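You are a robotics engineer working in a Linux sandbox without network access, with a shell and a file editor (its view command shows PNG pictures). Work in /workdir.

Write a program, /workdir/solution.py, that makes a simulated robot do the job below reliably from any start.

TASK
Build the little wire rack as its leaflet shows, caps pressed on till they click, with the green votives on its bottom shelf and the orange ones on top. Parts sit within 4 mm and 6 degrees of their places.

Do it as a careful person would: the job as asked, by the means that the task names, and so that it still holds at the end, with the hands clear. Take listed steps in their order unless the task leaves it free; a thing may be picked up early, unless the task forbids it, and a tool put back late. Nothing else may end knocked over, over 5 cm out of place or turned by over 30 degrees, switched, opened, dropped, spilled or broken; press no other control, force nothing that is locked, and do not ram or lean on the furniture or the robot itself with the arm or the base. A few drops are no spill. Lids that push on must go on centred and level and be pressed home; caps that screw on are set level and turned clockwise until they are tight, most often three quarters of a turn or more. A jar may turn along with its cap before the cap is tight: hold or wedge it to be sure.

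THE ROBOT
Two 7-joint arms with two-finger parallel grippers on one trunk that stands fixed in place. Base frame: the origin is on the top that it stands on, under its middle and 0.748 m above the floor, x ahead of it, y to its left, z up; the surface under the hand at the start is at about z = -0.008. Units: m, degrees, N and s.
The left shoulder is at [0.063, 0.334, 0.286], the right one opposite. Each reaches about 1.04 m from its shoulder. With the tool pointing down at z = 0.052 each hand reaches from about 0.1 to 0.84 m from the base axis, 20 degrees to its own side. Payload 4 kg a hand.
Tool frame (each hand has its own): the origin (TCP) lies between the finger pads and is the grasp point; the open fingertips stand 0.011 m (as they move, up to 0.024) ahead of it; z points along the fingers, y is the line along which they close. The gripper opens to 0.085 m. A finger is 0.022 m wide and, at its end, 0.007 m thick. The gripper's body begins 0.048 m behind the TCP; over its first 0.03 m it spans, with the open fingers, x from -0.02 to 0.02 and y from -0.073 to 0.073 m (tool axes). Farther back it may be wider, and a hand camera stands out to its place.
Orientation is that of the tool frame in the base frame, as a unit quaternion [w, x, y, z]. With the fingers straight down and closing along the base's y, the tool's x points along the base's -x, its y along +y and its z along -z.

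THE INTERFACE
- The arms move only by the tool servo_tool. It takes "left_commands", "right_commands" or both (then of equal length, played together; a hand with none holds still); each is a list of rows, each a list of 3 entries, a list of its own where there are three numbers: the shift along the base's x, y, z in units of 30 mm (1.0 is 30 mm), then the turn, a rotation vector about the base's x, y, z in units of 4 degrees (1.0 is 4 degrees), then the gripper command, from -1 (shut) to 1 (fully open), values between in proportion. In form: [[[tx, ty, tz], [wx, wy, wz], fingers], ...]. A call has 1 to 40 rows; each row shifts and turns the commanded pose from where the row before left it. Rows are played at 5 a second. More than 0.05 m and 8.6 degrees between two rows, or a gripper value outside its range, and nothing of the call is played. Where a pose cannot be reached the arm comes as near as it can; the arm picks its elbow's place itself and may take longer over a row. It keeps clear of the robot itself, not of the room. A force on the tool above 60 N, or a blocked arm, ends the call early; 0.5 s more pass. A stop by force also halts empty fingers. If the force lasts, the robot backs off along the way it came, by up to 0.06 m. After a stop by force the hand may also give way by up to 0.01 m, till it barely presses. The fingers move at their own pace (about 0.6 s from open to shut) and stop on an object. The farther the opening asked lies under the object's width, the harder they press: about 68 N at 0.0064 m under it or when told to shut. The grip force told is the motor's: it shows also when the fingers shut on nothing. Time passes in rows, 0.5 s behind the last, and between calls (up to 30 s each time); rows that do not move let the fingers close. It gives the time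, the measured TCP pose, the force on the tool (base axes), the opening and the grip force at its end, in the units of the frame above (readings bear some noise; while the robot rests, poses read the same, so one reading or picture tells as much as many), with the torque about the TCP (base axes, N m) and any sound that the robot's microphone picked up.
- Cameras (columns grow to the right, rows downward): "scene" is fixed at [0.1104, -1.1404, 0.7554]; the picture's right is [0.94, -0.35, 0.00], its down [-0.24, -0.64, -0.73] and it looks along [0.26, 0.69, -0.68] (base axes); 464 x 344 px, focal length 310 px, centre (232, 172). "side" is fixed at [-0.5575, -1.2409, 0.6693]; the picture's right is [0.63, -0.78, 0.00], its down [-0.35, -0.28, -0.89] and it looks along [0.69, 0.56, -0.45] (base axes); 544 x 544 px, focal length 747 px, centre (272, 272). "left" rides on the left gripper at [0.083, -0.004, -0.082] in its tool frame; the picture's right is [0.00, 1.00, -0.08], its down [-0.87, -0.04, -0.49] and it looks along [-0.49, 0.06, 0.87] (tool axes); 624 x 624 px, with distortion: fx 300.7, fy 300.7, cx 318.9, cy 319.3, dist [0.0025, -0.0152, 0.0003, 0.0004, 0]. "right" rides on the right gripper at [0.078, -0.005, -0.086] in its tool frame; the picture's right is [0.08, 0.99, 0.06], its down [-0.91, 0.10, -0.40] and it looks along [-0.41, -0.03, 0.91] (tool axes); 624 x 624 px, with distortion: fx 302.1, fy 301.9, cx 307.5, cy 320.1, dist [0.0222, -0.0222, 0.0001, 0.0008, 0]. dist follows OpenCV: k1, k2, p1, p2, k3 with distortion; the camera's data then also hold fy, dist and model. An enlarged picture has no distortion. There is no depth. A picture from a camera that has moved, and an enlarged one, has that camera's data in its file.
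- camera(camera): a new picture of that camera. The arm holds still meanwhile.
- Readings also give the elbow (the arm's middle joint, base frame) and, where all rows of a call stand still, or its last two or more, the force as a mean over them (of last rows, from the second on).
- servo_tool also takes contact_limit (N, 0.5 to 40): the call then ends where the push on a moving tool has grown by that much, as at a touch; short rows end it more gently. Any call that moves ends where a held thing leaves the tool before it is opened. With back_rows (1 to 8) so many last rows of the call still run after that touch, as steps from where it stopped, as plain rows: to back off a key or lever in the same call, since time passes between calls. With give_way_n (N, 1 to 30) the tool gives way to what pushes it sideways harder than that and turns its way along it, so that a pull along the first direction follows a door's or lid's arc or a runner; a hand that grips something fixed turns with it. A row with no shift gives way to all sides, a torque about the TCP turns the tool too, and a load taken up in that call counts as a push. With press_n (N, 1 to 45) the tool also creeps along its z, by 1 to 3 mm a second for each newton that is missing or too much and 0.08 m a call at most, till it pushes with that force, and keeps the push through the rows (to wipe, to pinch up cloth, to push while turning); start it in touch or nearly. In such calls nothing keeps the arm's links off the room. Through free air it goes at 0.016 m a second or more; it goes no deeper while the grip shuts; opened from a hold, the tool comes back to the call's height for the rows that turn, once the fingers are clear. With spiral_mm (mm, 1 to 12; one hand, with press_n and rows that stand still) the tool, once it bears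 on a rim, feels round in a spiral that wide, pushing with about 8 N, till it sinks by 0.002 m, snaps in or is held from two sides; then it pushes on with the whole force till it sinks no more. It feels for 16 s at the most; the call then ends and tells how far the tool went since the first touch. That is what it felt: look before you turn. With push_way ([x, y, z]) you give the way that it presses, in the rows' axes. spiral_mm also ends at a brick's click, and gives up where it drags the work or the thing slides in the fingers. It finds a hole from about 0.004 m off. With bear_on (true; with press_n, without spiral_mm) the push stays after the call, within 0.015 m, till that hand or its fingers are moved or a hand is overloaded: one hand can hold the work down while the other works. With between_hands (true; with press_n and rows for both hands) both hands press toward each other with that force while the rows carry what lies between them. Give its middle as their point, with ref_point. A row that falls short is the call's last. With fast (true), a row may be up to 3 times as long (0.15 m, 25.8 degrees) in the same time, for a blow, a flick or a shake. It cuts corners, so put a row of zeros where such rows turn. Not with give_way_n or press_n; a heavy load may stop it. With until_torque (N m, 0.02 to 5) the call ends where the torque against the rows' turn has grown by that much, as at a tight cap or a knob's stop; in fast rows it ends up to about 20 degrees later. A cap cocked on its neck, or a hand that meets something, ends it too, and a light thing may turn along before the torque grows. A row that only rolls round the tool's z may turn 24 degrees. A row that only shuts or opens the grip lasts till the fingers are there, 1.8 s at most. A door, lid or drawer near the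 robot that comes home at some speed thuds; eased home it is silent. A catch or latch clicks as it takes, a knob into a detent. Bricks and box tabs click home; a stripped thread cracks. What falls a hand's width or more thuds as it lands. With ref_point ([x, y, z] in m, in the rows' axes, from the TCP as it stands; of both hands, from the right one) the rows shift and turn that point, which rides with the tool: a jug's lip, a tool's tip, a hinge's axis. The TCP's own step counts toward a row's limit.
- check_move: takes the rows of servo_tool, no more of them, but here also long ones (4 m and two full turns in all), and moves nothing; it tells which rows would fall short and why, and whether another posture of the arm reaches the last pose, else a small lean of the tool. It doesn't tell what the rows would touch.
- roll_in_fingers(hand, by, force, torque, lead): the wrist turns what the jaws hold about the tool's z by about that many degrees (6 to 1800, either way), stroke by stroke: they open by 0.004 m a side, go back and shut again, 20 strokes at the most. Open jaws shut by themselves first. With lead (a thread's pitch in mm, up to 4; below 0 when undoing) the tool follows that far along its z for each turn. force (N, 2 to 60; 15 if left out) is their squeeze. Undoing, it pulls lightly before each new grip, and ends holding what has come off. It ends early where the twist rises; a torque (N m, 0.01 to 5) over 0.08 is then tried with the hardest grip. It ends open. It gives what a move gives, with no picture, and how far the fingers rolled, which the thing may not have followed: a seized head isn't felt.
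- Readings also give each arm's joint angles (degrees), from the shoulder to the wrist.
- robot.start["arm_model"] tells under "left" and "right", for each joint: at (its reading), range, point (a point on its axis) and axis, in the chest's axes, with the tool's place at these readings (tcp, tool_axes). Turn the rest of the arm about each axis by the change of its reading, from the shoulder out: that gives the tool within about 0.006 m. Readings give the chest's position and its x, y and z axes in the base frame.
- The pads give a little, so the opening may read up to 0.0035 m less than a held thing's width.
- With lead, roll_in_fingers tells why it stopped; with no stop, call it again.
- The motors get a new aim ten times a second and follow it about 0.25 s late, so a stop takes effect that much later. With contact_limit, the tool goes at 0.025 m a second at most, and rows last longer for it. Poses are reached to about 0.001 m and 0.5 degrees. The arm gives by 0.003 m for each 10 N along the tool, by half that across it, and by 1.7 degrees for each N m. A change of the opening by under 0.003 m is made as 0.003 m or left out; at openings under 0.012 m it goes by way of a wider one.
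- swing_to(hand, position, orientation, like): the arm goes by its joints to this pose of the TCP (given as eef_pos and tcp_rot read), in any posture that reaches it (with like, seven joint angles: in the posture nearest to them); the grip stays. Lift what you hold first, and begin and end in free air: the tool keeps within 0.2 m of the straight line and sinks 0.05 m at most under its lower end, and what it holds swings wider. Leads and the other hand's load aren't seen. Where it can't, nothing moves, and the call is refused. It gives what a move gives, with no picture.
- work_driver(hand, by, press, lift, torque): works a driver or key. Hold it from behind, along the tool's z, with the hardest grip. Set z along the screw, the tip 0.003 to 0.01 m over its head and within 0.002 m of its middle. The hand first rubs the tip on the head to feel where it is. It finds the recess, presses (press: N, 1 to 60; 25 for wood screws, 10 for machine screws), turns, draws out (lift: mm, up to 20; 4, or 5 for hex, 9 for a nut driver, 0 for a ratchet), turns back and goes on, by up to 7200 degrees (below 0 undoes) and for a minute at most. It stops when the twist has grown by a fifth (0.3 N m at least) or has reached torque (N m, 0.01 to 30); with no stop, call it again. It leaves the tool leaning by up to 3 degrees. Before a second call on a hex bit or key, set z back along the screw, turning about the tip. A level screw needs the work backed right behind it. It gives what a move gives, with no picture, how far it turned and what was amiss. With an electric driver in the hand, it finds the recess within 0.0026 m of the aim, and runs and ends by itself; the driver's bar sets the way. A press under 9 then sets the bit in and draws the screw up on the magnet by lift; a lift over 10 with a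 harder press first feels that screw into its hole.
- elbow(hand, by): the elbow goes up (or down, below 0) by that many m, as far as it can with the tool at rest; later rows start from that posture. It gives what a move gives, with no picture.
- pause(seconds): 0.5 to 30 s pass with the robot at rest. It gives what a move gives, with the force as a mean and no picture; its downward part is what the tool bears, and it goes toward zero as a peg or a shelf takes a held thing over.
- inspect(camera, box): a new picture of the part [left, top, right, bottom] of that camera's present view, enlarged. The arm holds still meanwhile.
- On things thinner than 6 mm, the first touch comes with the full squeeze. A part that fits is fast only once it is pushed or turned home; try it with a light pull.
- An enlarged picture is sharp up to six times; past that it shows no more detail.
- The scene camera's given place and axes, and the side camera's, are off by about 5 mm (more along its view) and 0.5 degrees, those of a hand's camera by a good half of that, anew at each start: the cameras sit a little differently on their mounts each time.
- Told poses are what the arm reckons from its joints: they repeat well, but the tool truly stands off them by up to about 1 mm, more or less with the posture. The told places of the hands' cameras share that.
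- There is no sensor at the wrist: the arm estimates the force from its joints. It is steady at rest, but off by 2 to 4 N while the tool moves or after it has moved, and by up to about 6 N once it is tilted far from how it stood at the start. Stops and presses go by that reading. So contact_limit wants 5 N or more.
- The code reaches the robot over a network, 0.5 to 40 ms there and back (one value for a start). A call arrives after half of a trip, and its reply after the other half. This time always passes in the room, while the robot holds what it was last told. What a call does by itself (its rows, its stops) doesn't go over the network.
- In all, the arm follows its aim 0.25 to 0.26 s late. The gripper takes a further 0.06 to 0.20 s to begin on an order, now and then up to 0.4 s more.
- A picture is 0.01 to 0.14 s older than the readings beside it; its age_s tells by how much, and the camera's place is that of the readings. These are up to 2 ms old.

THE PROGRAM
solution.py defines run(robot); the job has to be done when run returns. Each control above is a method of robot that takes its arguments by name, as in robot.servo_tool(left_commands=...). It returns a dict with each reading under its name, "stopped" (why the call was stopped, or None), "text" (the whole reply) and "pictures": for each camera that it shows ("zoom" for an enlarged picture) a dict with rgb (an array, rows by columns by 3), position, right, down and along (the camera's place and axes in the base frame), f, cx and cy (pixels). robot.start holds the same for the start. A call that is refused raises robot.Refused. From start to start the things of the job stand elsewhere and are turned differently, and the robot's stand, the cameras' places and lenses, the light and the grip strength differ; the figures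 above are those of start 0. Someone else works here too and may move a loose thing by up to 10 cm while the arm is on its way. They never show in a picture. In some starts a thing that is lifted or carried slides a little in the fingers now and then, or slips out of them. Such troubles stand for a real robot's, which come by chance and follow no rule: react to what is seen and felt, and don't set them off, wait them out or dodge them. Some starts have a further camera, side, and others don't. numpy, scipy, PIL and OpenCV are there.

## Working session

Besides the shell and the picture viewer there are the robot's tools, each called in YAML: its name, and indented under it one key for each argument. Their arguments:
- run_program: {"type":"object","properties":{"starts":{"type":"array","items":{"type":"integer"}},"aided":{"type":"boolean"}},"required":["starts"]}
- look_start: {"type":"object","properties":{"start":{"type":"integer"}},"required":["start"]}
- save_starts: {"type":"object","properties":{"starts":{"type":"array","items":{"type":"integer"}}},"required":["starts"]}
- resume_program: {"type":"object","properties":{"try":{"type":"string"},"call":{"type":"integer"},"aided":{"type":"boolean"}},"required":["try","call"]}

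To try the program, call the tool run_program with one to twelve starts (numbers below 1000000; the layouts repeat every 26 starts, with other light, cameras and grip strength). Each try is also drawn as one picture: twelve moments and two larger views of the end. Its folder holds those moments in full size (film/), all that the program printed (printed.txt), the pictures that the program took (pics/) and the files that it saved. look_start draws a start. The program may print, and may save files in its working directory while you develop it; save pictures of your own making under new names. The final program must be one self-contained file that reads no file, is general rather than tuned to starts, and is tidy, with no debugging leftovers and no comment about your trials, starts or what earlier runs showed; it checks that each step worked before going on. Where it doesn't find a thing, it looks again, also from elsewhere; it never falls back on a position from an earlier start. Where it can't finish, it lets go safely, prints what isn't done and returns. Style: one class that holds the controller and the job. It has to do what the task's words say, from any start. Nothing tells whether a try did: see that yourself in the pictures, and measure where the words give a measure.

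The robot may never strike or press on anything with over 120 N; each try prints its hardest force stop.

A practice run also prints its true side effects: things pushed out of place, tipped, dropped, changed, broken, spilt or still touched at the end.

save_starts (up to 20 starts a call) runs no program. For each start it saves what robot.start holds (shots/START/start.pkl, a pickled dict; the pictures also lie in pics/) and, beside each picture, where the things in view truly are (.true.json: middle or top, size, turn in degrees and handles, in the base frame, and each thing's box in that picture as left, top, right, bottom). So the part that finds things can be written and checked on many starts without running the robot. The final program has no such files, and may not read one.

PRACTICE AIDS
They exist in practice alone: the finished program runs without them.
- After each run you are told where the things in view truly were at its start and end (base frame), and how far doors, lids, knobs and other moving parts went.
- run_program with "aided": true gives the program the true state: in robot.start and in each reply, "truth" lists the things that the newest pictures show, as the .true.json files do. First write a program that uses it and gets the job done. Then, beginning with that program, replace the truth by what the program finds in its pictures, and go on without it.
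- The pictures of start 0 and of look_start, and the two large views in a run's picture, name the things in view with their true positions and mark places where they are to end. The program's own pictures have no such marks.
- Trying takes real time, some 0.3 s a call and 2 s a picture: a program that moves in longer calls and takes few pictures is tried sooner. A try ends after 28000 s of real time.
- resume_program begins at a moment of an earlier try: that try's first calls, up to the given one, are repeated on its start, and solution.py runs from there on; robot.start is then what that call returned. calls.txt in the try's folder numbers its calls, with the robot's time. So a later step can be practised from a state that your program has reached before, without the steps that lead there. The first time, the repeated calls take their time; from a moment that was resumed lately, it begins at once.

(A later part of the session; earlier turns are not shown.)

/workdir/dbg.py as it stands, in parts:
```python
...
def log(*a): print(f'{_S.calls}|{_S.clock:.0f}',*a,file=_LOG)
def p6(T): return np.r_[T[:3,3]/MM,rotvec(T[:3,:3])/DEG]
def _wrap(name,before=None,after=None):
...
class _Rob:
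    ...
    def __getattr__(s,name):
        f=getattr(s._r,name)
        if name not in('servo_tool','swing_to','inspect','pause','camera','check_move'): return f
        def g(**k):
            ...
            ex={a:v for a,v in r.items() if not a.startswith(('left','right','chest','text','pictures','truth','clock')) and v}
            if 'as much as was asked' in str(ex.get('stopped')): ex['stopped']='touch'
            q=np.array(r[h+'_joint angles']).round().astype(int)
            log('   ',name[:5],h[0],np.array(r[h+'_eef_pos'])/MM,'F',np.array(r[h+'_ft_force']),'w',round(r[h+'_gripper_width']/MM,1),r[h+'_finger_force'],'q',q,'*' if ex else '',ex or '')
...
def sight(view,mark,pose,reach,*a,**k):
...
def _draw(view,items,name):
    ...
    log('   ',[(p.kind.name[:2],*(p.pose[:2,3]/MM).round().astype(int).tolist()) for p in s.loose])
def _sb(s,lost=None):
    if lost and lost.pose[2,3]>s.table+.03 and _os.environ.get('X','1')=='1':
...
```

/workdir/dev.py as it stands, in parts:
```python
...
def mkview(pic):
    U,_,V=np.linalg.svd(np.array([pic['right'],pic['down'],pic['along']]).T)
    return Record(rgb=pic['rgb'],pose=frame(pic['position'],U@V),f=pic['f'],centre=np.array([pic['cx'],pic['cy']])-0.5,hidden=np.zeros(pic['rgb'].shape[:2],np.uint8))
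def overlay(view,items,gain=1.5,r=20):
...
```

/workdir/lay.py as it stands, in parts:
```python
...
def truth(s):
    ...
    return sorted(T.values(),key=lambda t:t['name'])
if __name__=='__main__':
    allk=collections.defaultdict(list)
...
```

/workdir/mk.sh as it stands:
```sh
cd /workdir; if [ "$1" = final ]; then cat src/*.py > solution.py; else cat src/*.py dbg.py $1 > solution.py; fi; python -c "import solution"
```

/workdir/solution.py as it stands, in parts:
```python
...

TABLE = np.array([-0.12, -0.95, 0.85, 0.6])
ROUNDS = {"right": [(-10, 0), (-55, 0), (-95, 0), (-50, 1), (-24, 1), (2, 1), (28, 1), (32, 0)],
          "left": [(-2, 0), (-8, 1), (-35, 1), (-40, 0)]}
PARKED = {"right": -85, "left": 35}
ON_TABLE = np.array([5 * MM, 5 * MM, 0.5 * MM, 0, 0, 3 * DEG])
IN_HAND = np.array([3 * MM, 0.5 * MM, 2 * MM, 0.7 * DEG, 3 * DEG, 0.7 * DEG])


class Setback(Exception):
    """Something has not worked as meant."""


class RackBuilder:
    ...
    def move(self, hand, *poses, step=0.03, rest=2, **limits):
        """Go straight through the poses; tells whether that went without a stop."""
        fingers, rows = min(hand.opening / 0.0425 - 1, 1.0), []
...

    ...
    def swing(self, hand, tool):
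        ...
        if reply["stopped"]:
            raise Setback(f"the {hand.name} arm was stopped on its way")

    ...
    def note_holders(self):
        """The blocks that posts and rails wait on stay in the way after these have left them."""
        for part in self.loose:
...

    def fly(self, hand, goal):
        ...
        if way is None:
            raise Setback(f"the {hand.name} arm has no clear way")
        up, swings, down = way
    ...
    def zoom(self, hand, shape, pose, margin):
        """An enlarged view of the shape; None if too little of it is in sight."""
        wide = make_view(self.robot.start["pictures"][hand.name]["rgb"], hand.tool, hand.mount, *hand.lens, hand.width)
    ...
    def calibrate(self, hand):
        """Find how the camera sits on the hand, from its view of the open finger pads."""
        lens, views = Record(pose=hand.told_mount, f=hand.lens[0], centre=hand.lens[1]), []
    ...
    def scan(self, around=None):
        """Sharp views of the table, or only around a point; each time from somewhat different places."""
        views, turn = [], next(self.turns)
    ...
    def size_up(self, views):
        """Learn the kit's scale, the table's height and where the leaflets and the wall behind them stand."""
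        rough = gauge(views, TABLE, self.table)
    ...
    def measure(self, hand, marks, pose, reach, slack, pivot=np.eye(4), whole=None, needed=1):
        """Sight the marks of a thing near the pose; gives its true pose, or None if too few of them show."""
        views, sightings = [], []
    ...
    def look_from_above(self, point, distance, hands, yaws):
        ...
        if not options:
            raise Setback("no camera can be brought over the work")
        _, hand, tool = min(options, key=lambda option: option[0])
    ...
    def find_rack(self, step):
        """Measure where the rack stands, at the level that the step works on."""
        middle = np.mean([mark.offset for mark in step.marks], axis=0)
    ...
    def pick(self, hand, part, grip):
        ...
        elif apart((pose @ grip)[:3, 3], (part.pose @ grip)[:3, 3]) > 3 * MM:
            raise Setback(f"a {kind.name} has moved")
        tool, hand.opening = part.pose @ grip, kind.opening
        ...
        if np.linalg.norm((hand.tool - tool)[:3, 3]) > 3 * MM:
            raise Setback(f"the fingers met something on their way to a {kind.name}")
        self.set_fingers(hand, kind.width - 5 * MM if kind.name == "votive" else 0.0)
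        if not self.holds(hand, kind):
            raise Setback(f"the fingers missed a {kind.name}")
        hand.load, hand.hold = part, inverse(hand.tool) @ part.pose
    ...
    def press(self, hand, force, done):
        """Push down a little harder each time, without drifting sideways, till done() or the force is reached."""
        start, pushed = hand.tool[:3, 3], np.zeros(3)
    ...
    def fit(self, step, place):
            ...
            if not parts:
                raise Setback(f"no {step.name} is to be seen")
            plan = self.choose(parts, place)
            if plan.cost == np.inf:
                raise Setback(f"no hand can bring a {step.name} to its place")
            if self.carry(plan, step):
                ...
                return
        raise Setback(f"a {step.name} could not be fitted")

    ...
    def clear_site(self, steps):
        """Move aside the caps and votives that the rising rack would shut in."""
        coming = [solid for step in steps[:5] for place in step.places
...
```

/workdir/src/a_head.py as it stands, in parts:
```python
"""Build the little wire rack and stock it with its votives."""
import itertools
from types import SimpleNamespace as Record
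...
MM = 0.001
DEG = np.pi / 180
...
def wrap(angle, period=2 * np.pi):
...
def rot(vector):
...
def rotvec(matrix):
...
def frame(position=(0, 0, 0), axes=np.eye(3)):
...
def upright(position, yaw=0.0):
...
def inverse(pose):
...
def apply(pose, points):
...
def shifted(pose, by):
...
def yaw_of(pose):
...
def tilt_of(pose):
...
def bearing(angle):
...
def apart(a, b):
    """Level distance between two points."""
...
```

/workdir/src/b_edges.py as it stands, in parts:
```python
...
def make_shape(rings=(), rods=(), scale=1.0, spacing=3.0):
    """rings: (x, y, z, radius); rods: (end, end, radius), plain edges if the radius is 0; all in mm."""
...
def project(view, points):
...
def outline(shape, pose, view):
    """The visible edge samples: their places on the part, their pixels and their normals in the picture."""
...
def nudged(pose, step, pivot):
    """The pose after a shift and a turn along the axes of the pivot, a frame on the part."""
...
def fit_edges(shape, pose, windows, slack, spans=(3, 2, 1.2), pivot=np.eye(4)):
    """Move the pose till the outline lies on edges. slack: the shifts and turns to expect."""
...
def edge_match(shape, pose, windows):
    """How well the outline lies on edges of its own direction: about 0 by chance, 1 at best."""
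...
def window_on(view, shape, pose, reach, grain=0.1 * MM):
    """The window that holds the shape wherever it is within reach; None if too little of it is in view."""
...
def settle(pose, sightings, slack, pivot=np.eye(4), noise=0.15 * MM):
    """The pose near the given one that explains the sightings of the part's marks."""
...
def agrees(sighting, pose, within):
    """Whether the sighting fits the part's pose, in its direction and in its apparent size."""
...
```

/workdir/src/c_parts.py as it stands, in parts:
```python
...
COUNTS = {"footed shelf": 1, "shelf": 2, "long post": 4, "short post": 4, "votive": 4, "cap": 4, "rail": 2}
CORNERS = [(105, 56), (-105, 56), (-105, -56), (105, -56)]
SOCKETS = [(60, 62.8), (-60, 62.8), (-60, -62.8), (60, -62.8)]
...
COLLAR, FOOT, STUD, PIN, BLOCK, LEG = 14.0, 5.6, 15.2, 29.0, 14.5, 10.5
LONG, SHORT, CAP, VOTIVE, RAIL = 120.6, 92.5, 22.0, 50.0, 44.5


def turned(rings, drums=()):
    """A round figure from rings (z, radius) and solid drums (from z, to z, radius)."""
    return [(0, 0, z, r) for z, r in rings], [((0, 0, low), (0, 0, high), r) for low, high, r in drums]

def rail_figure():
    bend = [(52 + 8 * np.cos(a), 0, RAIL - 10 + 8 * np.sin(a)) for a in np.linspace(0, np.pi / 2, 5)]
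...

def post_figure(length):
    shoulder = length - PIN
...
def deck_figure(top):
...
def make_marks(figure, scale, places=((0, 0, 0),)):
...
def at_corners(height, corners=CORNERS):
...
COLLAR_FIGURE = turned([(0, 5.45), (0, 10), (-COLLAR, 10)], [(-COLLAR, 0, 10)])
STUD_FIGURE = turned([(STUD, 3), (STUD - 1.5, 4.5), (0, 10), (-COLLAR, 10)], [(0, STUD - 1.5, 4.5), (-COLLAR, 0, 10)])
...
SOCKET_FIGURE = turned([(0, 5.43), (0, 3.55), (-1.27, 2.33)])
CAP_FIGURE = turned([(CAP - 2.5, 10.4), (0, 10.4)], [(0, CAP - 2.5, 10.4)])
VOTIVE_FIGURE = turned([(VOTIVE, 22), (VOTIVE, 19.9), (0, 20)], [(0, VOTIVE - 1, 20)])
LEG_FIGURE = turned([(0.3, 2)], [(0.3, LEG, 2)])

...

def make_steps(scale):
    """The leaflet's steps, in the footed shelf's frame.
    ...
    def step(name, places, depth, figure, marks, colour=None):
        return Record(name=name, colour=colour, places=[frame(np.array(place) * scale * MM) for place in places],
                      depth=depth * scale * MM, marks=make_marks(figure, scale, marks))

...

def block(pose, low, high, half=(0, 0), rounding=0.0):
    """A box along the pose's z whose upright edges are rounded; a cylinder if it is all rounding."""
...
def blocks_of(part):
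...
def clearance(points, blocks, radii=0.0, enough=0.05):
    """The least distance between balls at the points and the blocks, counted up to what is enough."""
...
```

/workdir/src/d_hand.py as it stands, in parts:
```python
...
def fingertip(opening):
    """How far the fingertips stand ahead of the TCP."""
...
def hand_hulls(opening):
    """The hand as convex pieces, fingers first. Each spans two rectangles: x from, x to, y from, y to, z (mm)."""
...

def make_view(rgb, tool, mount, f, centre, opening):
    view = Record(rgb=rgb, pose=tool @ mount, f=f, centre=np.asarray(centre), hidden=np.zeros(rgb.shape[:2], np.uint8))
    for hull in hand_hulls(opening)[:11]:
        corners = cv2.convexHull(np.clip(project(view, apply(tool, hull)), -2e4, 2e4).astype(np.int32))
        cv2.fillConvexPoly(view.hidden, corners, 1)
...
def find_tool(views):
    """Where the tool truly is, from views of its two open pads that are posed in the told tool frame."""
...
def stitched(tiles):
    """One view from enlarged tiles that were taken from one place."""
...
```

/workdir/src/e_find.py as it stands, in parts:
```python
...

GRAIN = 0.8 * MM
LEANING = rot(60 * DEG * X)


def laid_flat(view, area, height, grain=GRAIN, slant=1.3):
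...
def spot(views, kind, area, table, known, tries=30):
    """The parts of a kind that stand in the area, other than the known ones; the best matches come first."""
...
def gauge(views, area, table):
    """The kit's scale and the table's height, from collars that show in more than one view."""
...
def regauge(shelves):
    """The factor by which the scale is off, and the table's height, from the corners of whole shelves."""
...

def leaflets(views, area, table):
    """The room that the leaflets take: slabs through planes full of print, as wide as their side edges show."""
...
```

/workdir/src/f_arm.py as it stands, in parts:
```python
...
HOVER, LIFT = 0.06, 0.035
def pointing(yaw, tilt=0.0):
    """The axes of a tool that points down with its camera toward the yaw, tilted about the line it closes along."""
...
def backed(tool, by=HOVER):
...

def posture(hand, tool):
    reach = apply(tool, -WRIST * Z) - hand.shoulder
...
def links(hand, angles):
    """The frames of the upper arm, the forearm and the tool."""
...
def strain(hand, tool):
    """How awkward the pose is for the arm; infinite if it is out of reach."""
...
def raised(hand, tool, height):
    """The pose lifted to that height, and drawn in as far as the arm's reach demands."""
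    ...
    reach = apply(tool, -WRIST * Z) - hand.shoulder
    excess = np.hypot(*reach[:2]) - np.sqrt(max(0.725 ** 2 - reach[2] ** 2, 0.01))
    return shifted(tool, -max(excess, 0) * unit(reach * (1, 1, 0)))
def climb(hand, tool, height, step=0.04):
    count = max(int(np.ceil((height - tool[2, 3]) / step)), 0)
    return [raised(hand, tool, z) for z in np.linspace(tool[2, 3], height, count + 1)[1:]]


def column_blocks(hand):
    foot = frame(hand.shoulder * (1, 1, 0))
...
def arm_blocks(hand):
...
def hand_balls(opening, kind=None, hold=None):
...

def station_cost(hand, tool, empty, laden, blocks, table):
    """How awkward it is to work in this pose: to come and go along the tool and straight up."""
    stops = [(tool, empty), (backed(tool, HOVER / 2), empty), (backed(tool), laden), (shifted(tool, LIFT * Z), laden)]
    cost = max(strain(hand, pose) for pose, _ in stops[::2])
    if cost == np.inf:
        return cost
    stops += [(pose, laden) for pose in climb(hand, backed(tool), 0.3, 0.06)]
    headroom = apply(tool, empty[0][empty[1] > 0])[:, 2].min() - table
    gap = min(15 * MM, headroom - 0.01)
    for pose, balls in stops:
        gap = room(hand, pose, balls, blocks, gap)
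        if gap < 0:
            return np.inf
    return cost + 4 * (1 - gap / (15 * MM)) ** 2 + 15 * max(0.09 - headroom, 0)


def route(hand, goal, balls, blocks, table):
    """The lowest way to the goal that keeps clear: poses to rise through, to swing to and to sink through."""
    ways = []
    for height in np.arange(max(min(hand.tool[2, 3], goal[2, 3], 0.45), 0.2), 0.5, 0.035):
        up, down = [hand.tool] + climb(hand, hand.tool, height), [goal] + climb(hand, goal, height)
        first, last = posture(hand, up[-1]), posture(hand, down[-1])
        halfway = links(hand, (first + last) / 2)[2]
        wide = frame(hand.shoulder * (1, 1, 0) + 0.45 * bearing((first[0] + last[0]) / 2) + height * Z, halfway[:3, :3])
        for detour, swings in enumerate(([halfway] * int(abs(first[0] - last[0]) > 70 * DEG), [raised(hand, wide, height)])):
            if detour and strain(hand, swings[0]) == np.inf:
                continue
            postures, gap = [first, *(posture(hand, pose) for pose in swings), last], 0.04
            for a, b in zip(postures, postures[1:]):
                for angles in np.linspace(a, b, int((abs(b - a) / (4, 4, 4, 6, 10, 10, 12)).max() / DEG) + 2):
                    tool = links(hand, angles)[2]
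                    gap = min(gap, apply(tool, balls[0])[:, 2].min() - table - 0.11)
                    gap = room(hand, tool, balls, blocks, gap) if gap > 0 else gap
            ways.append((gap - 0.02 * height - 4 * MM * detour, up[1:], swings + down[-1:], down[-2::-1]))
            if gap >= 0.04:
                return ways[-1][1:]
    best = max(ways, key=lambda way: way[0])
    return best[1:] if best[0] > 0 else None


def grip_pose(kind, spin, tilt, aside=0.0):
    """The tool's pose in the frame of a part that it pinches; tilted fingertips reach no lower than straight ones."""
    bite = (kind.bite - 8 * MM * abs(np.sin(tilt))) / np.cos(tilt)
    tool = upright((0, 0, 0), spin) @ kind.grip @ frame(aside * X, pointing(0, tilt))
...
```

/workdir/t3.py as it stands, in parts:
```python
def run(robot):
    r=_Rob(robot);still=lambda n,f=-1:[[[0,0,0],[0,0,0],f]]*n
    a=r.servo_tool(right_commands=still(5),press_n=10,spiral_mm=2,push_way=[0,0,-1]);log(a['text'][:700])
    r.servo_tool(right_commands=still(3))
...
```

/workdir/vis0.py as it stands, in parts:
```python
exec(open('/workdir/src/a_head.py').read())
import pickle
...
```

```bash
cd /workdir && d=$(ls -d runs/* | tail -1); sed 's/  */ /g;s/ q \[[^]]*\]//' $d/log.txt | cut -c1-600; python mont.py v/m.png 2 500 $d/pics/*zoom*.png
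```

```text
1|702 servo r [ 284.3 -515.0 237.8] F [-1.0 0.4 1.6] w 21.5 24.5 * {'stopped': 'stopped in row 5 (right hand): it sank and bears again, or is held from two sides; the commanded pose is now the measured one', 'the right tool went since the first touch': [0.0008, -0.0003, -0.0113], 'stopped in row 5 (right hand)': 'it sank and bears again, or is held from two sides; the commanded pose is now the measured one'}
1|702 clock: 701.5
left_eef_pos: [0.3382, 0.5253, 0.4204]
left_tcp_rot: [0.002, 0.954, 0.3, 0.0]
left_ft_force: [0.5, 0.9, -0.6]
left_mean force: [0.52, 0.83, -0.67]
left_torque: [-0.09, 0.0, -0.05]
left_gripper_width: 0.085
left_finger_force: 0.0
left_joint angles: [-34.2, 3.6, 1.4, 82.0, -0.3, 94.5, 0.7]
left_elbow: [0.0789, 0.349, 0.7059]
right_eef_pos: [0.2843, -0.515, 0.2378]
right_tcp_rot: [-0.05, 0.948, -0.211, -0.233]
right_ft_force: [-1.0, 0.4, 1.6]
right_mean force: [-0.93, 0.68, 4.64]
right_torque: [-0.04, -0.49, -0.27]
right_gripper_width: 0.0215
right_finger_force: 24.5
right_joint angles: [-34.3, 22.6, 0.7, 98.5, 4.5, 86.2, 8.6]
right_elbow: [0.1899, -0.4261, 0.6739]
right joints all
2|703 servo r [ 284.3 -515.0 237.8] F [-1.2 0.3 1.2] w 21.5 23.4 
3|704 servo r [ 284.3 -515.0 237.8] F [-1.5 0.7 0.6] w 31.2 0.0 
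4|707 servo r [ 284.3 -514.7 264.7] F [-2.2 0.7 -0.1] w 0.0 17.3 
5|708 servo r [ 276.7 -511.7 264.4] F [-0.4 0.7 -2.1] w 0.0 17.4 
6|710 servo r [ 276.8 -511.9 252.7] F [-1.8 1.6 0.7] w 0.0 13.7 * {'stopped': 'touch', 'stopped in row 10 (right hand)': "the force on the tool changed by as much as was asked; the commanded pose now lies on the row's line, as far along as the tool got"}
8|713 servo r [ 278.4 -512.2 250.7] F [-5.0 2.8 44.8] w 0.0 13.9 * {'heard': 'snap'}
8|713 clock: 712.8
left_eef_pos: [0.338, 0.5256, 0.4201]
left_tcp_rot: [0.003, 0.954, 0.3, 0.0]
left_ft_force: [0.5, 0.9, -0.7]
left_mean force: [0.46, 0.85, -0.71]
left_torque: [-0.11, -0.01, -0.04]
left_gripper_width: 0.085
left_finger_force: 0.1
left_joint angles: [-34.2, 3.6, 1.4, 82.0, -0.3, 94.5, 0.7]
left_elbow: [0.0789, 0.349, 0.7059]
right_eef_pos: [0.2784, -0.5122, 0.2507]
right_tcp_rot: [-0.048, 0.948, -0.212, -0.23]
right_ft_force: [-5.0, 2.8, 44.8]
right_mean force: [-4.38, 2.65, 37.64]
r
10|714 servo r [ 277.0 -511.5 268.8] F [-2.1 2.0 -1.5] w 0.0 17.5 
```

View /workdir/v/m.png

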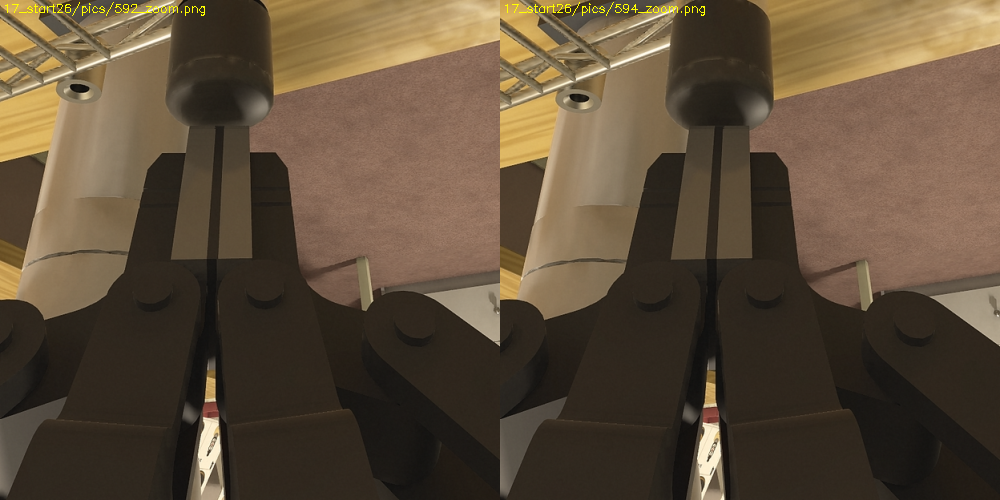

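```bash
cd /workdir && cp -r src src_v1
python - <<'E'
s=open('src/c_parts.py').read()
a=s.index("def rail_figure"); b=s.index("def post_figure")
s=s[:a]+'''def rail_figure(lowest=LEG):
    bend = [(52 + 8 * np.cos(a), 0, RAIL - 10 + 8 * np.sin(a)) for a in np.linspace(0, np.pi / 2, 5)]
    half = [(60, 0, lowest), *bend]
    line = half + [(-x, y, z) for x, y, z in half[::-1]]
    return [], [(a, b, 2) for a, b in zip(line, line[1:])] + [((-57, 0, 28.3), (57, 0, 28.3), 1.5)]


'''+s[b:]
a=s.index("LEG_FIGURE"); b=s.index("def make_steps")
s=s[:a]+'''

def pinch(point, yaw, tilt, bite, width, room, cost=0.0):
    """A grip: the fingertips reach the bite past the point, shut to the width and open by the room."""
    tool = backed(frame(np.multiply(point, MM), pointing(yaw, tilt)), fingertip(width * MM) - bite * MM)
    return Record(pose=tool, width=width * MM, opening=(width + room) * MM, cost=cost)


def from_above(height, bite, width, room, asides=(0,)):
    """Grips on an upright part; tilted fingertips reach no lower than straight ones."""
    return [pinch((aside, 0, height), 0, tilt, (bite - 8 * abs(np.sin(tilt))) / np.cos(tilt), width, room,
                  3.8 * abs(tilt) + 0.5 * bool(aside)) for aside in asides for tilt in np.arange(-45, 46, 9) * DEG]


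def from_aside(height, radius, width, tilts):
    """Grips on a round part that has fallen; the fingertips stay off the table whether it lies or stands."""
    grips = []
    for tilt in np.outer(tilts, (DEG, -DEG)).ravel():
        cos, sin = abs(np.cos(tilt)) + 1e-9, abs(np.sin(tilt))
        bite = min((radius - 1.5 - 11 * cos) / sin, (height - 1.5 - 11 * sin) / cos, 9)
        grips += [pinch((0, 0, height), 0, tilt, bite, width, room, cost) for room, cost in ((10, 0), (4, 2))]
    return grips


def by_corners(scale):
    """Grips with one finger on a collar and the other in the angle behind it: these bear a shelf's leverage."""
    outer, inner = 10 * scale, 11 + 2.1 * scale
    inset = (inner - outer) / np.sqrt(8)
    return [pinch((105 * scale - inset, side * (56 * scale - inset), 7), (turn - 45 * side) * DEG, 0, 6.2,
                  outer + inner, 3.5, turn / 180) for side in (1, -1) for turn in (0, 180)]


def make_kit(scale):
    """The kinds of part.

    marks: the shapes that tell one, each with its place on the part. waiting, held: the same, in its
    holder and in the hand. whole: all of its outline.
    bulk: the room it takes, as blocks (x, y, from z, to z, half length, half width, rounding).
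    rests: how high over the table it waits. rings: their height and radii, to spot it from above.
    spins: the turns about its z that leave it the same. slack: how far it may be from where it was seen.
    attitudes: the same kind in each way that it may come to rest; lie is then its pose on the ground.
    """
    k, kit = scale * MM, {}

    def kind(name, marks, more, bulk, rests, rings, grips, turns=24):
        circles, rods = [], []
        for mark in marks + more:
            circles += [(*(ring[:3] + mark.offset / k), ring[3]) for ring in mark.figure[0]]
            rods += [(a + mark.offset / k, b + mark.offset / k, r) for a, b, r in mark.figure[1]]
        kit[name] = Record(name=name, marks=marks, waiting=marks, held=marks, whole=make_shape(circles, rods, scale, 1.5),
                           bulk=np.array(bulk) * k, rests=rests * k, rings=np.array(rings) * k, grips=grips,
                           spins=np.arange(turns) * 2 * np.pi / turns, slack=STANDING * (1, 1, 1, 1, 1, turns == 2),
                           lie=np.eye(4))
        kit[name].attitudes = [kit[name]]

    def fallen(name, figure, tilt, middle, height, grips):
        marks, axes = make_marks(figure, scale), rot(tilt * DEG * Y)
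        changes = dict(marks=marks, waiting=marks, held=marks, whole=marks[0].shape, rests=0.0, grips=grips,
                       slack=LYING if tilt < 180 else kit[name].slack, lie=frame((height * Z - middle * axes[:, 2]) * k, axes))
        kit[name].attitudes.append(Record(**{**vars(kit[name]), **changes}))

    def shelf(name, corner, top, height, more):
        bulk = [(0, 0, 0, top, 76, 69, 0), *((x, y, 0, height, 0, 0, 11) for x, y in CORNERS)]
        for side in 1, -1:
            bulk += [(105 * side, 0, 0, top, 2, 56, 0), (0, 56 * side, 0, top, 105, 2, 0)]
        kind(name, make_marks(corner, scale, at_corners(top)), more + make_marks(deck_figure(top), scale), bulk, 0,
             (top, 10), by_corners(scale), 2)

    def post(name, length):
        bulk = [(0, 0, 0, length - PIN, 0, 0, 8), (0, 0, 0, length, 0, 0, 4.5)]
        kind(name, make_marks(post_figure(length), scale), [], bulk, BLOCK, (length - PIN, 8),
             from_above((length - 14) * scale, 12 * scale, 9 * scale, 10))
        holds = np.array([(length - 15, 8, 9), (length - PIN - 18, 8, 16), (18, 8, 16)]) * scale
        fallen(name, post_figure(length), 90, length / 2, 8, [grip for hold in holds for grip in from_aside(*hold, (38, 60, 90))])

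    sockets = make_marks(SOCKET_FIGURE, scale, at_corners(COLLAR, SOCKETS))
    shelf("shelf", COLLAR_FIGURE, COLLAR, COLLAR, sockets)
    shelf("footed shelf", STUD_FIGURE, FOOT + COLLAR, FOOT + COLLAR + STUD, [])
    post("long post", LONG)
    post("short post", SHORT)
    kind("votive", make_marks(VOTIVE_FIGURE, scale), [], [(0, 0, 0, VOTIVE, 0, 0, 22)], 0, (VOTIVE, 22, 19.9),
         from_above(37 * scale, 12 * scale, 44 * scale, 12))
    kind("cap", make_marks(CAP_FIGURE, scale), [], [(0, 0, 0, CAP, 0, 0, 10.4)], 0, (CAP - 2.5, 10.4),
         from_above(13 * scale, 6 * scale, 20.8 * scale, 10))
    kind("rail", make_marks(rail_figure(), scale), make_marks(rail_figure(0), scale), [(0, 0, 0, RAIL, 60, 0, 2)],
         BLOCK - LEG, (RAIL - 2,), from_above(35 * scale, 12 * scale, 4 * scale, 12, (0, 28, -28)), 2)
    holder = [(80, 55, LEG), (-80, 55, LEG), (-80, -15, LEG), (80, -15, LEG)]
    kit["rail"].waiting = make_marks(([], rail_figure()[1] + [(holder[i - 1], holder[i], 0) for i in range(4)]), scale)
    kit["rail"].held, kit["shelf"].held = [], kit["shelf"].marks + sockets
    return kit


'''+s[b:]
s=s.replace('''LONG, SHORT, CAP, VOTIVE, RAIL = 120.6, 92.5, 22.0, 50.0, 44.5
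''','''LONG, SHORT, CAP, VOTIVE, RAIL = 120.6, 92.5, 22.0, 50.0, 44.5
STANDING = np.array([5 * MM, 5 * MM, 0.5 * MM, 0, 0, 3 * DEG])
LYING = np.array([0.7 * MM, 5 * MM, 5 * MM, 3 * DEG, 0.5 * DEG, 0])
IN_HAND = np.array([3 * MM, 0.5 * MM, 2 * MM, 0.7 * DEG, 3 * DEG, 0.7 * DEG])
''')
open('src/c_parts.py','w').write(s)

s=open('src/f_arm.py').read()
s=s[:s.index("\n\ndef grip_pose")]
s=s.replace("0.725 ** 2","0.712 ** 2")
s=s.replace('''    count = max(int(np.ceil((height - tool[2, 3]) / step)), 0)
''','''    count = max(int(np.ceil((height - tool[2, 3]) / step)), 1)
''')
s=s.replace('''def posture(hand, tool):''','''def hovering(tool, by=HOVER):
    """Where a laden hand waits: back along the tool, so that its camera sees the place, and clear of it."""
    return shifted(backed(tool, by), max(0.045 + by * tool[2, 2], 0) * Z)


def posture(hand, tool):''')
s=s.replace('''def column_blocks''','''def sweep(hand, start, end):
    """The poses that the tool passes when the arm goes by its joints."""
    first, last = posture(hand, start), posture(hand, end)
    count = int((abs(last - first) / (4, 4, 4, 6, 10, 10, 12)).max() / DEG) + 2
    return [links(hand, angles)[2] for angles in np.linspace(first, last, count)]


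def column_blocks''')
a=s.index("def station_cost")
s=s[:a]+'''def station_cost(hand, tool, empty, laden, blocks, table):
    """How awkward it is to work in this pose: to come and go along the tool and straight up."""
    heights = apply(tool, empty[0])[:, 2] - table
    headroom = heights[empty[1] > 0].min()
    if abs(tool[2, 1]) > 0.22 or heights.min() < -MM or headroom < 0.01:
        return np.inf
    cost = max(strain(hand, pose) for pose in (tool, backed(tool), hovering(tool)))
    if cost == np.inf:
        return cost
    stops = [(backed(tool, by), empty) for by in (0, HOVER / 2)]
    stops += [(pose, laden) for pose in (hovering(tool), shifted(tool, LIFT * Z), *climb(hand, backed(tool), 0.3, 0.06))]
    gap = min(15 * MM, headroom - 0.01)
    for pose, balls in stops:
        gap = room(hand, pose, balls, blocks, gap)
        if gap < 0:
            return np.inf
    return cost + 4 * (1 - gap / (15 * MM)) ** 2 + 15 * max(0.09 - headroom, 0)


def route(hand, goal, balls, blocks, table):
    """A low way to the goal that keeps clear: poses to rise through, to swing to and to sink through."""
    best, least = None, np.inf
    for height in np.arange(max(min(hand.tool[2, 3], goal[2, 3], 0.45), 0.2), 0.5, 0.035):
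        up, down = climb(hand, hand.tool, height), [goal] + climb(hand, goal, height)
        first, last = posture(hand, up[-1]), posture(hand, down[-1])
        halfway = links(hand, (first + last) / 2)[2]
        wide = frame(hand.shoulder * (1, 1, 0) + 0.45 * bearing((first[0] + last[0]) / 2) + height * Z, halfway[:3, :3])
        for detour, via in enumerate(([halfway] * int(abs(first - last)[:6].max() > 70 * DEG), [raised(hand, wide, height)])):
            cost, gap, stops = height + 0.05 * detour, 0.04, [up[-1], *via, down[-1]]
            if cost + 4 * MM / gap >= least or detour and strain(hand, via[0]) == np.inf:
                continue
            for tool in (pose for start, end in zip(stops, stops[1:]) for pose in sweep(hand, start, end)):
                gap = min(gap, apply(tool, balls[0])[:, 2].min() - table - 0.11)
                gap = room(hand, tool, balls, blocks, gap) if gap > 0 else gap
            if gap > 0 and cost + 4 * MM / gap < least:
                best, least = (up, stops[1:], down[-2::-1]), cost + 4 * MM / gap
    return best
'''
open('src/f_arm.py','w').write(s)
E
grep -h "M carry" runs/013_start*/log.txt | sed 's/.*#[0-9]* //' | python -c "
import sys,re,numpy as np
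d=[];m=[]
for l in sys.stdin:
    if l.startswith('NONE'): print(l.strip());continue
    v=np.array(l[1:l.index(']')].split(),float);d.append(np.linalg.norm(v[:3]));m.append(int(l[l.index(']')+1:].split('/')[0].split()[-1]))
print(np.percentile(d,[50,90,95]),np.sort(d)[-10:].round(1),np.sort(m)[:10],len(d))"
```

```text
NONE 58 61
NONE 58 55
NONE 59 65
NONE 72 63
NONE 84 63
[0.63638398 1.97503189 2.4634048 ] [2.3 2.3 2.4 2.5 2.5 2.6 3.3 5.2 6.3 7.8] [45 50 50 50 51 53 53 53 54 54] 130
```

```bash
cd /workdir && python - <<'E'
import glob,re,numpy as np
for f in sorted(glob.glob('runs/013_*/log.txt')):
    o=[]
    for l in open(f):
        if ' PLAN ' in l: name=l.split('PLAN ')[1][:7]+l.split('tilt')[1].strip()
        m=re.search(r'M carry #(\d+) (\[[^\]]*\])',l)
        if m:
            v=np.array(m[2][1:-1].split(),float)
            if np.linalg.norm(v[:3])>1.6: o.append(f'{name}#{m[1]}:{v[0]},{v[1]}')
    print(f[14:16],*o)
E
```

```text
26
27 votive -0#27:2.2,-0.6
28 long po18#16:1.5,-2.0 long po-0#20:0.2,2.3 votive -0#30:1.6,-0.5
29
30 votive -0#30:1.6,-0.1
31 votive -0#27:1.1,-1.2
32 long po-0#12:-0.8,-1.5 long po-0#16:0.2,-3.3 long po-0#20:1.9,-1.8 votive -0#27:1.8,-0.8 votive -0#30:2.3,-1.1 rail ri-0#126:-6.2,-0.8 rail ri-0#132:6.5,4.4
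36
39 votive -0#30:4.4,-2.8
41
42
44 long po18#12:-2.0,0.3 long po-0#16:-1.8,-1.1 long po-0#20:-0.3,-2.4 votive -0#27:1.1,-1.8
```

```bash
cd /workdir && for s in 28 32 44; do grep -h "M find_rack" runs/013_start$s/log.txt | sed -n '2,3p' | sed 's/  */ /g'; done; grep -h "PUT" runs/013_start32/log.txt | awk '{printf "%s ",$4}'; echo;  grep -h "PUT" runs/013_start39/log.txt | awk '{printf "%s ",$4}'; python mont.py v/ov.png 4 440 runs/013_start32/o/{016,020,029,030}.jpg runs/013_start39/o/{028,029,030}.jpg runs/013_start27/o/027.jpg
```

```text
207|237 M find_rack #21 [-1.6 2.3 0.4 0.0 0.0 -0.4] 66/0.3/-0 93/0.4/-0 86/0.3/0 75/0.3/-0
257|320 M find_rack #31 [ 0.2 0.0 -0.0 0.0 0.0 -0.0] 65/0.3/-0 91/0.3/-0 77/0.4/-0 74/0.3/0
202|232 M find_rack #21 [ 0.8 2.8 0.5 0.0 0.0 -0.2] 81/0.4/0 88/0.3/0 89/0.2/0 75/0.2/1
244|296 M find_rack #31 [ 0.1 -0.3 0.0 0.0 0.0 -0.0] 87/0.2/0 86/0.3/1 89/0.2/-0 73/0.1/0
201|239 M find_rack #21 [-2.1 0.5 0.6 0.0 0.0 -0.5] 70/0.2/-0 78/0.3/-0 77/0.2/-0 91/0.2/0
0.7 0.8 0.7 1.3 0.4 -0.1 0.7 0.9 0.8 0.8 1.3 0.8 0.6 1.2 0.9 0.5 -3.9 1.7 0.2 -0.5 
0.6 0.2 0.5 -0.4 -1.1 -4.1 -0.1 0.6 0.2 
```

View /workdir/v/ov.png

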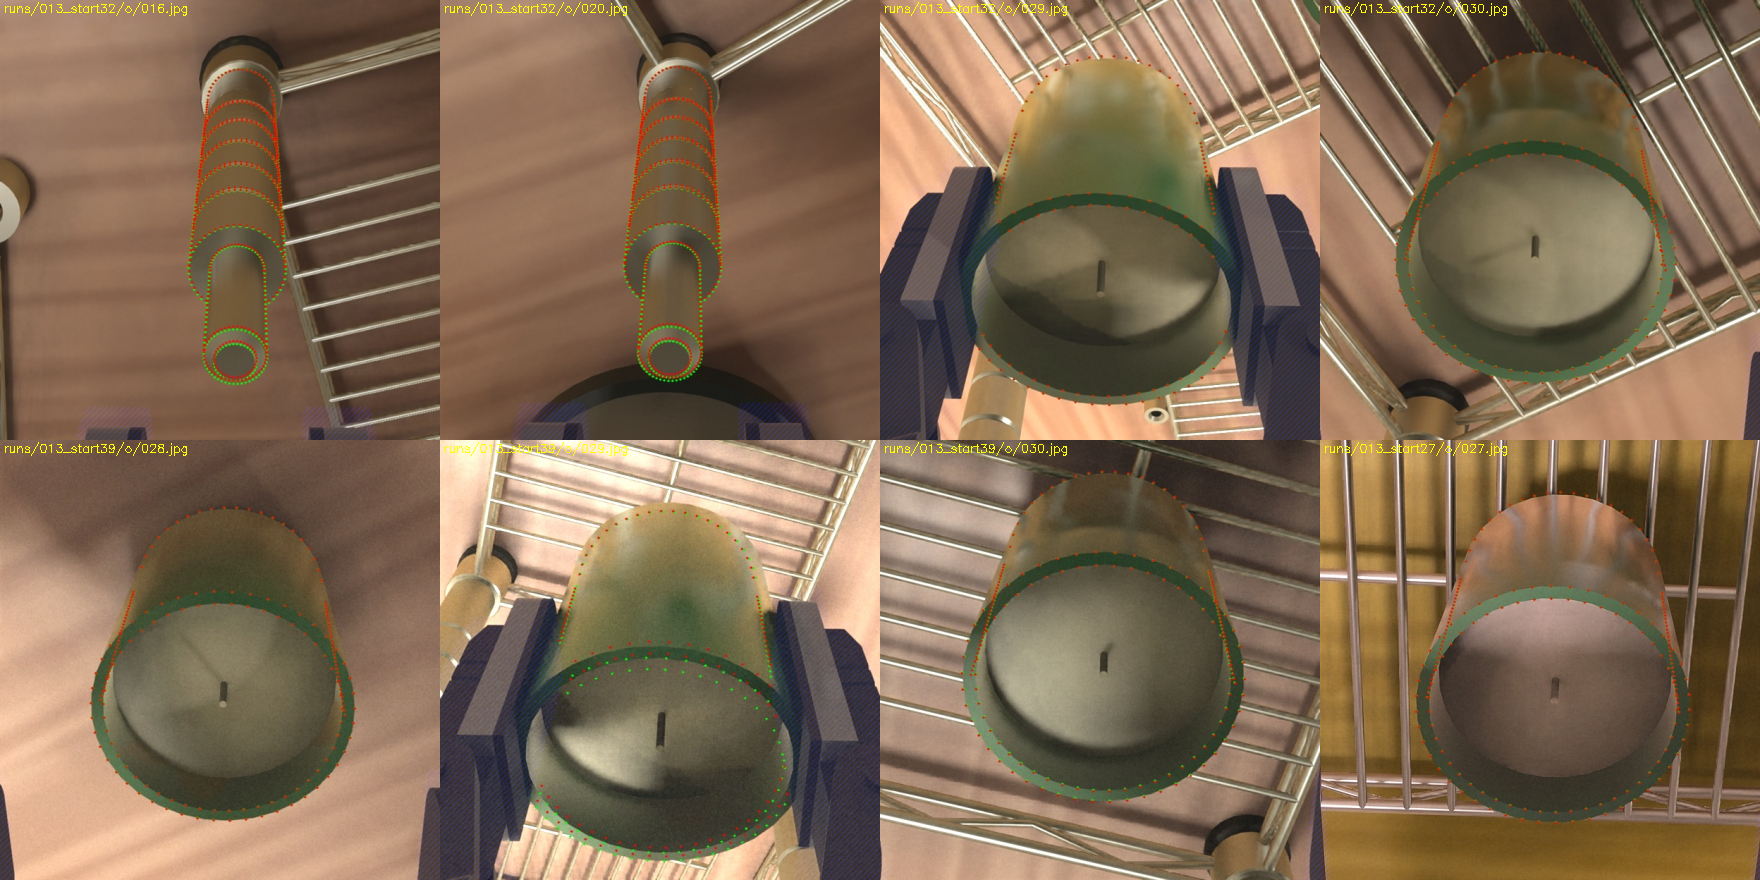

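```bash
cd /workdir && cat > src/g_job.py <<'E'


# ---------------------------------------------------------------- the job

TABLE = np.array([-0.12, -0.95, 0.85, 0.6])
ROUNDS = {"right": [(-10, 0), (-55, 0), (-95, 0), (-50, 1), (-24, 1), (2, 1), (28, 1), (32, 0)],
          "left": [(-2, 0), (-8, 1), (-35, 1), (-40, 0)]}
PARKED = {"right": -85, "left": 35}
SET_DOWN = Record(depth=0.0, marks=[])


class Setback(Exception):
    """Something has not worked as meant."""


class RackBuilder:
    def __init__(self, robot):
        self.robot = robot
        self.hands = [Record(name=name, side=side, shoulder=np.array([0.06, -0.33 * side, 0.2857]), opening=0.085,
                             load=None, grip=None, hold=None, parked=False) for name, side in (("right", 1), ("left", -1))]
        self.clicked, self.scans = False, 0
        self.note(robot.start)
        for hand in self.hands:
            picture = robot.start["pictures"][hand.name]
            hand.lens = picture["rgb"], picture["f"], (picture["cx"], picture["cy"])
            hand.mount = hand.told_mount = inverse(hand.tool) @ self.camera_pose(picture)
        self.table, self.ground, self.scale, self.kit, self.steps = -0.005, None, None, None, None
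        self.rack, self.loose, self.fitted, self.holders = None, [], [], []
        self.fixtures = [block(frame((0.03, 0, 0)), 0, 0.14, rounding=0.058), block(frame((-0.17, 0, 0)), 0, 1, (0.23, 0.04))]

    # ------------------------------------------------------------ moving

    def note(self, reply):
        for hand in self.hands:
            if hand.name + "_eef_pos" in reply:
                axes = Rotation.from_quat(np.roll(reply[hand.name + "_tcp_rot"], -1)).as_matrix()
                hand.tool = frame(reply[hand.name + "_eef_pos"], axes)
                hand.force, hand.width = np.array(reply[hand.name + "_ft_force"]), reply[hand.name + "_gripper_width"]
        self.clicked |= any(sound in str(reply.get("heard")) for sound in ("snap", "click"))

    def call(self, control, **arguments):
        reply = getattr(self.robot, control)(**arguments)
        self.note(reply)
        for hand in self.hands:
            if hand.load:
                hand.load.pose = hand.tool @ hand.hold
                if hand.width < hand.opening + MM:
                    name, hand.load = hand.load.kind.name, None
                    raise Setback(f"a {name} slipped out of the fingers")
        return reply

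    def move(self, hand, *poses, step=0.03, rest=2, **limits):
        """Go straight through the poses; tells whether that went without a stop."""
        fingers, rows = min(hand.opening / 0.0425 - 1, 1.0), []
        for last, pose in zip((hand.tool, *poses), poses):
            shift, turn = (pose - last)[:3, 3], rotvec(pose[:3, :3] @ last[:3, :3].T) / DEG
            count = int(max(np.linalg.norm(shift) / step, np.linalg.norm(turn) / 4)) + 1
            rows += [[(shift / count / 0.03).tolist(), (turn / count / 4).tolist(), fingers]] * count
        rows += [[[0, 0, 0], [0, 0, 0], fingers]] * rest
        return not any(self.call("servo_tool", **{hand.name + "_commands": rows[first:first + 40]}, **limits)["stopped"]
                       for first in range(0, len(rows), 40))

    def touch_down(self, hand, height):
        """Sink gently, to that height at most; tells whether the hand met something."""
        return not self.move(hand, shifted(hand.tool, (height - hand.tool[2, 3]) * Z), step=1.2 * MM, contact_limit=6)

    def set_fingers(self, hand, opening):
        if opening != hand.opening:
            hand.opening = opening
            self.move(hand, rest=3)

    def swing(self, hand, tool):
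        """Go by the joints, or row by row where that is refused; tells whether that went without a stop."""
        angles = posture(hand, tool) / DEG * (hand.side, 1, 1, 1, -hand.side, 1, -hand.side)
        try:
            return not self.call("swing_to", hand=hand.name, position=tool[:3, 3].tolist(), like=angles.tolist(),
                                 orientation=np.roll(Rotation.from_matrix(tool[:3, :3]).as_quat(), 1).tolist())["stopped"]
        except self.robot.Refused:
            return self.move(hand, *sweep(hand, hand.tool, tool))

    def other(self, hand):
        return self.hands[hand is self.hands[0]]

    def obstacles(self, *ignored):
        parts = without(self.loose + self.fitted, *ignored)
        return self.fixtures + self.holders + [solid for part in parts for solid in blocks_of(part)]

    def note_holders(self, parts):
        """The blocks that posts and rails wait on stay in the way after these have left them."""
        for part in parts:
            if part.kind.rests and part.kind.name == "rail":
                self.holders.append(block(part.pose @ frame(0.02 * Y), -part.kind.rests, LEG * MM, (0.085, 0.038)))
            elif part.kind.rests:
                self.holders += [block(part.pose, -part.kind.rests, 0, rounding=0.02), block(part.pose, 0, STUD * MM, rounding=5 * MM)]

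    def fly(self, hand, goal):
        other = self.other(hand)
        balls = hand_balls(hand.width, hand.load and hand.load.kind, hand.hold)
        way = route(hand, goal, balls, self.obstacles(hand.load) + column_blocks(other) + arm_blocks(other), self.table)
        if way is None:
            raise Setback(f"the {hand.name} arm has no clear way")
        up, swings, down = way
        hand.parked = False
        if not (self.move(hand, *up, step=0.045, rest=0) and all(self.swing(hand, pose) for pose in swings)
                and self.move(hand, *down) and np.linalg.norm((hand.tool - goal)[:3, 3]) < 0.01):
            raise Setback(f"the {hand.name} arm was stopped on its way")

    @staticmethod
    def lookout(hand, degrees, radius, height, tilt=0.0):
        position = hand.shoulder * (1, 1, 0) + radius * bearing(degrees * DEG) + height * Z
        return frame(position, pointing(degrees * DEG, tilt))

    def park(self, hand):
        if not hand.parked:
            self.fly(hand, self.lookout(hand, PARKED[hand.name], 0.34, 0.42))
            hand.parked = True

    def travel(self, hand, goal):
        self.park(self.other(hand))
        self.fly(hand, goal)

    # ------------------------------------------------------------ looking

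    @staticmethod
    def camera_pose(picture):
        left, _, right = np.linalg.svd(np.array([picture["right"], picture["down"], picture["along"]]).T)
        return frame(picture["position"], left @ right)

    def picture(self, hand, box):
        picture = self.call("inspect", camera=hand.name, box=[int(edge) for edge in box])["pictures"]["zoom"]
        hand.tool = self.camera_pose(picture) @ inverse(hand.told_mount)
        return make_view(hand, picture["rgb"], picture["f"], (picture["cx"] - 0.5, picture["cy"] - 0.5))

    def zoom(self, hand, shape, pose, margin):
        """An enlarged view of the shape; None if too little of it is in sight."""
        wide = make_view(hand, *hand.lens)
        points, pixels, _ = outline(shape, pose, wide)
        if len(points) < max(12, 0.2 * len(shape.at)):
            return None
        low, high, size = pixels.min(0), pixels.max(0), len(wide.hidden)
        depth = np.median(apply(inverse(wide.pose) @ pose, points)[:, 2])
        half = int(np.clip(max(high - low) / 2 + margin * wide.f / depth + 6, size / 12, size / 2))
        middle = np.clip((low + high) // 2, half, size - half)
        return self.picture(hand, [*(middle - half), *(middle + half)])

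    def calibrate(self, hand):
        """Find how the camera sits on the hand, from its view of the open finger pads."""
        wide, views = make_view(hand, *hand.lens), []
        for pad in apply(hand.tool, np.array([(3, 45, -5), (3, -45, -5)]) * MM):
            half = int(0.03 * wide.f / apply(inverse(wide.pose), pad)[2])
            middle = np.clip(project(wide, pad).astype(int), half, len(wide.hidden) - half)
            views.append(self.picture(hand, [*(middle - half), *(middle + half)]))
            views[-1].pose, views[-1].hidden[:] = hand.told_mount, 0
        tool = find_tool(views)
        if tool is not None:
            hand.mount = inverse(tool) @ hand.told_mount

    def scan(self, around=None):
        """Sharp views of the table, or only around a point; each time from somewhat different places."""
        views, turn = [], (0, 11, -11)[self.scans % 3]
        self.scans += 1
        stops = [(hand, self.lookout(hand, degrees + turn, 0.31 + 0.19 * far, 0.34, -5 * DEG * far))
                 for hand in self.hands for degrees, far in ROUNDS[hand.name]]
        if around is not None:
            nearest = np.argsort([apart(apply(tool, 0.08 * X), around) for _, tool in stops])[:4]
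            stops = [stops[index] for index in sorted(nearest)]
        for hand, tool in stops:
            self.travel(hand, tool)
            if hand.mount is hand.told_mount and hand.width > 0.084:
                self.calibrate(hand)
            views.append(stitched([self.picture(hand, (u, v, u + 224, v + 224)) for v in (0, 200) for u in (0, 200, 400)]))
        return views

    def size_up(self, views):
        """Learn the kit's scale, the table's height and where the leaflets and the wall behind them stand."""
        rough = gauge(views, TABLE, self.table)
        fine = rough is not None and regauge(spot(views, make_kit(rough[0])["shelf"], TABLE, rough[1], [])[:2])
        if fine:
            self.scale, self.table = rough[0] * fine[0], fine[1]
            self.kit, self.steps = make_kit(self.scale), make_steps(self.scale)
            boards = leaflets(views, TABLE, self.table)
            self.fixtures += boards + [block(upright(board.pose[:3, 3], yaw_of(board.pose)) @ frame(0.28 * Y), -1, 1, (1.5, 0.2))
                                       for board in boards[:1]]

    def missing(self, name):
        return COUNTS[name] - sum(part.kind.name == name for part in self.loose + self.fitted)

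    def survey(self, around=None):
        """Find the parts whose places are unknown: first around the point, then all over the table."""
        for around in (around, None, None):
            views = self.scan(around)
            if not self.kit:
                self.size_up(views)
            for name in filter(self.missing, COUNTS if self.kit else ()):
                found = spot(views, self.kit[name], area_around(around), self.table, self.loose + self.fitted)
                found = [part for part in found[:self.missing(name)] if part.match > 0.4]
                self.loose += found
                self.note_holders(found)
            del views
            if not any(map(self.missing, COUNTS)):
                return

    def find_again(self, lost):
        """Seek a part anew, along with those that stood in one holder with it."""
        around = lost.pose[:3, 3]
        self.loose = [part for part in without(self.loose, lost)
                      if not (part.kind.rests and lost.kind.rests and apart(part.pose[:3, 3], around) < 0.1)]
        self.survey(around)

    def measure(self, hand, marks, pose, reach, slack, needed=1):
        """Sight the marks of a thing near the pose; gives its true pose, or None if too few of them show."""
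        sightings = []
        for mark in marks:
            view = self.zoom(hand, mark.shape, pose @ frame(mark.offset), reach)
            seen = view and sight(view, mark, pose, reach, slack[3:] * (len(marks) == 1))
            if seen and seen.match > 0.35:
                sightings.append(seen)
        return consensus(pose, sightings, slack, needed)

    def feel(self, hand):
        """Measure how the part sits in the fingers; tells whether it could be seen."""
        kind, pivot = hand.load.kind, inverse(hand.hold)
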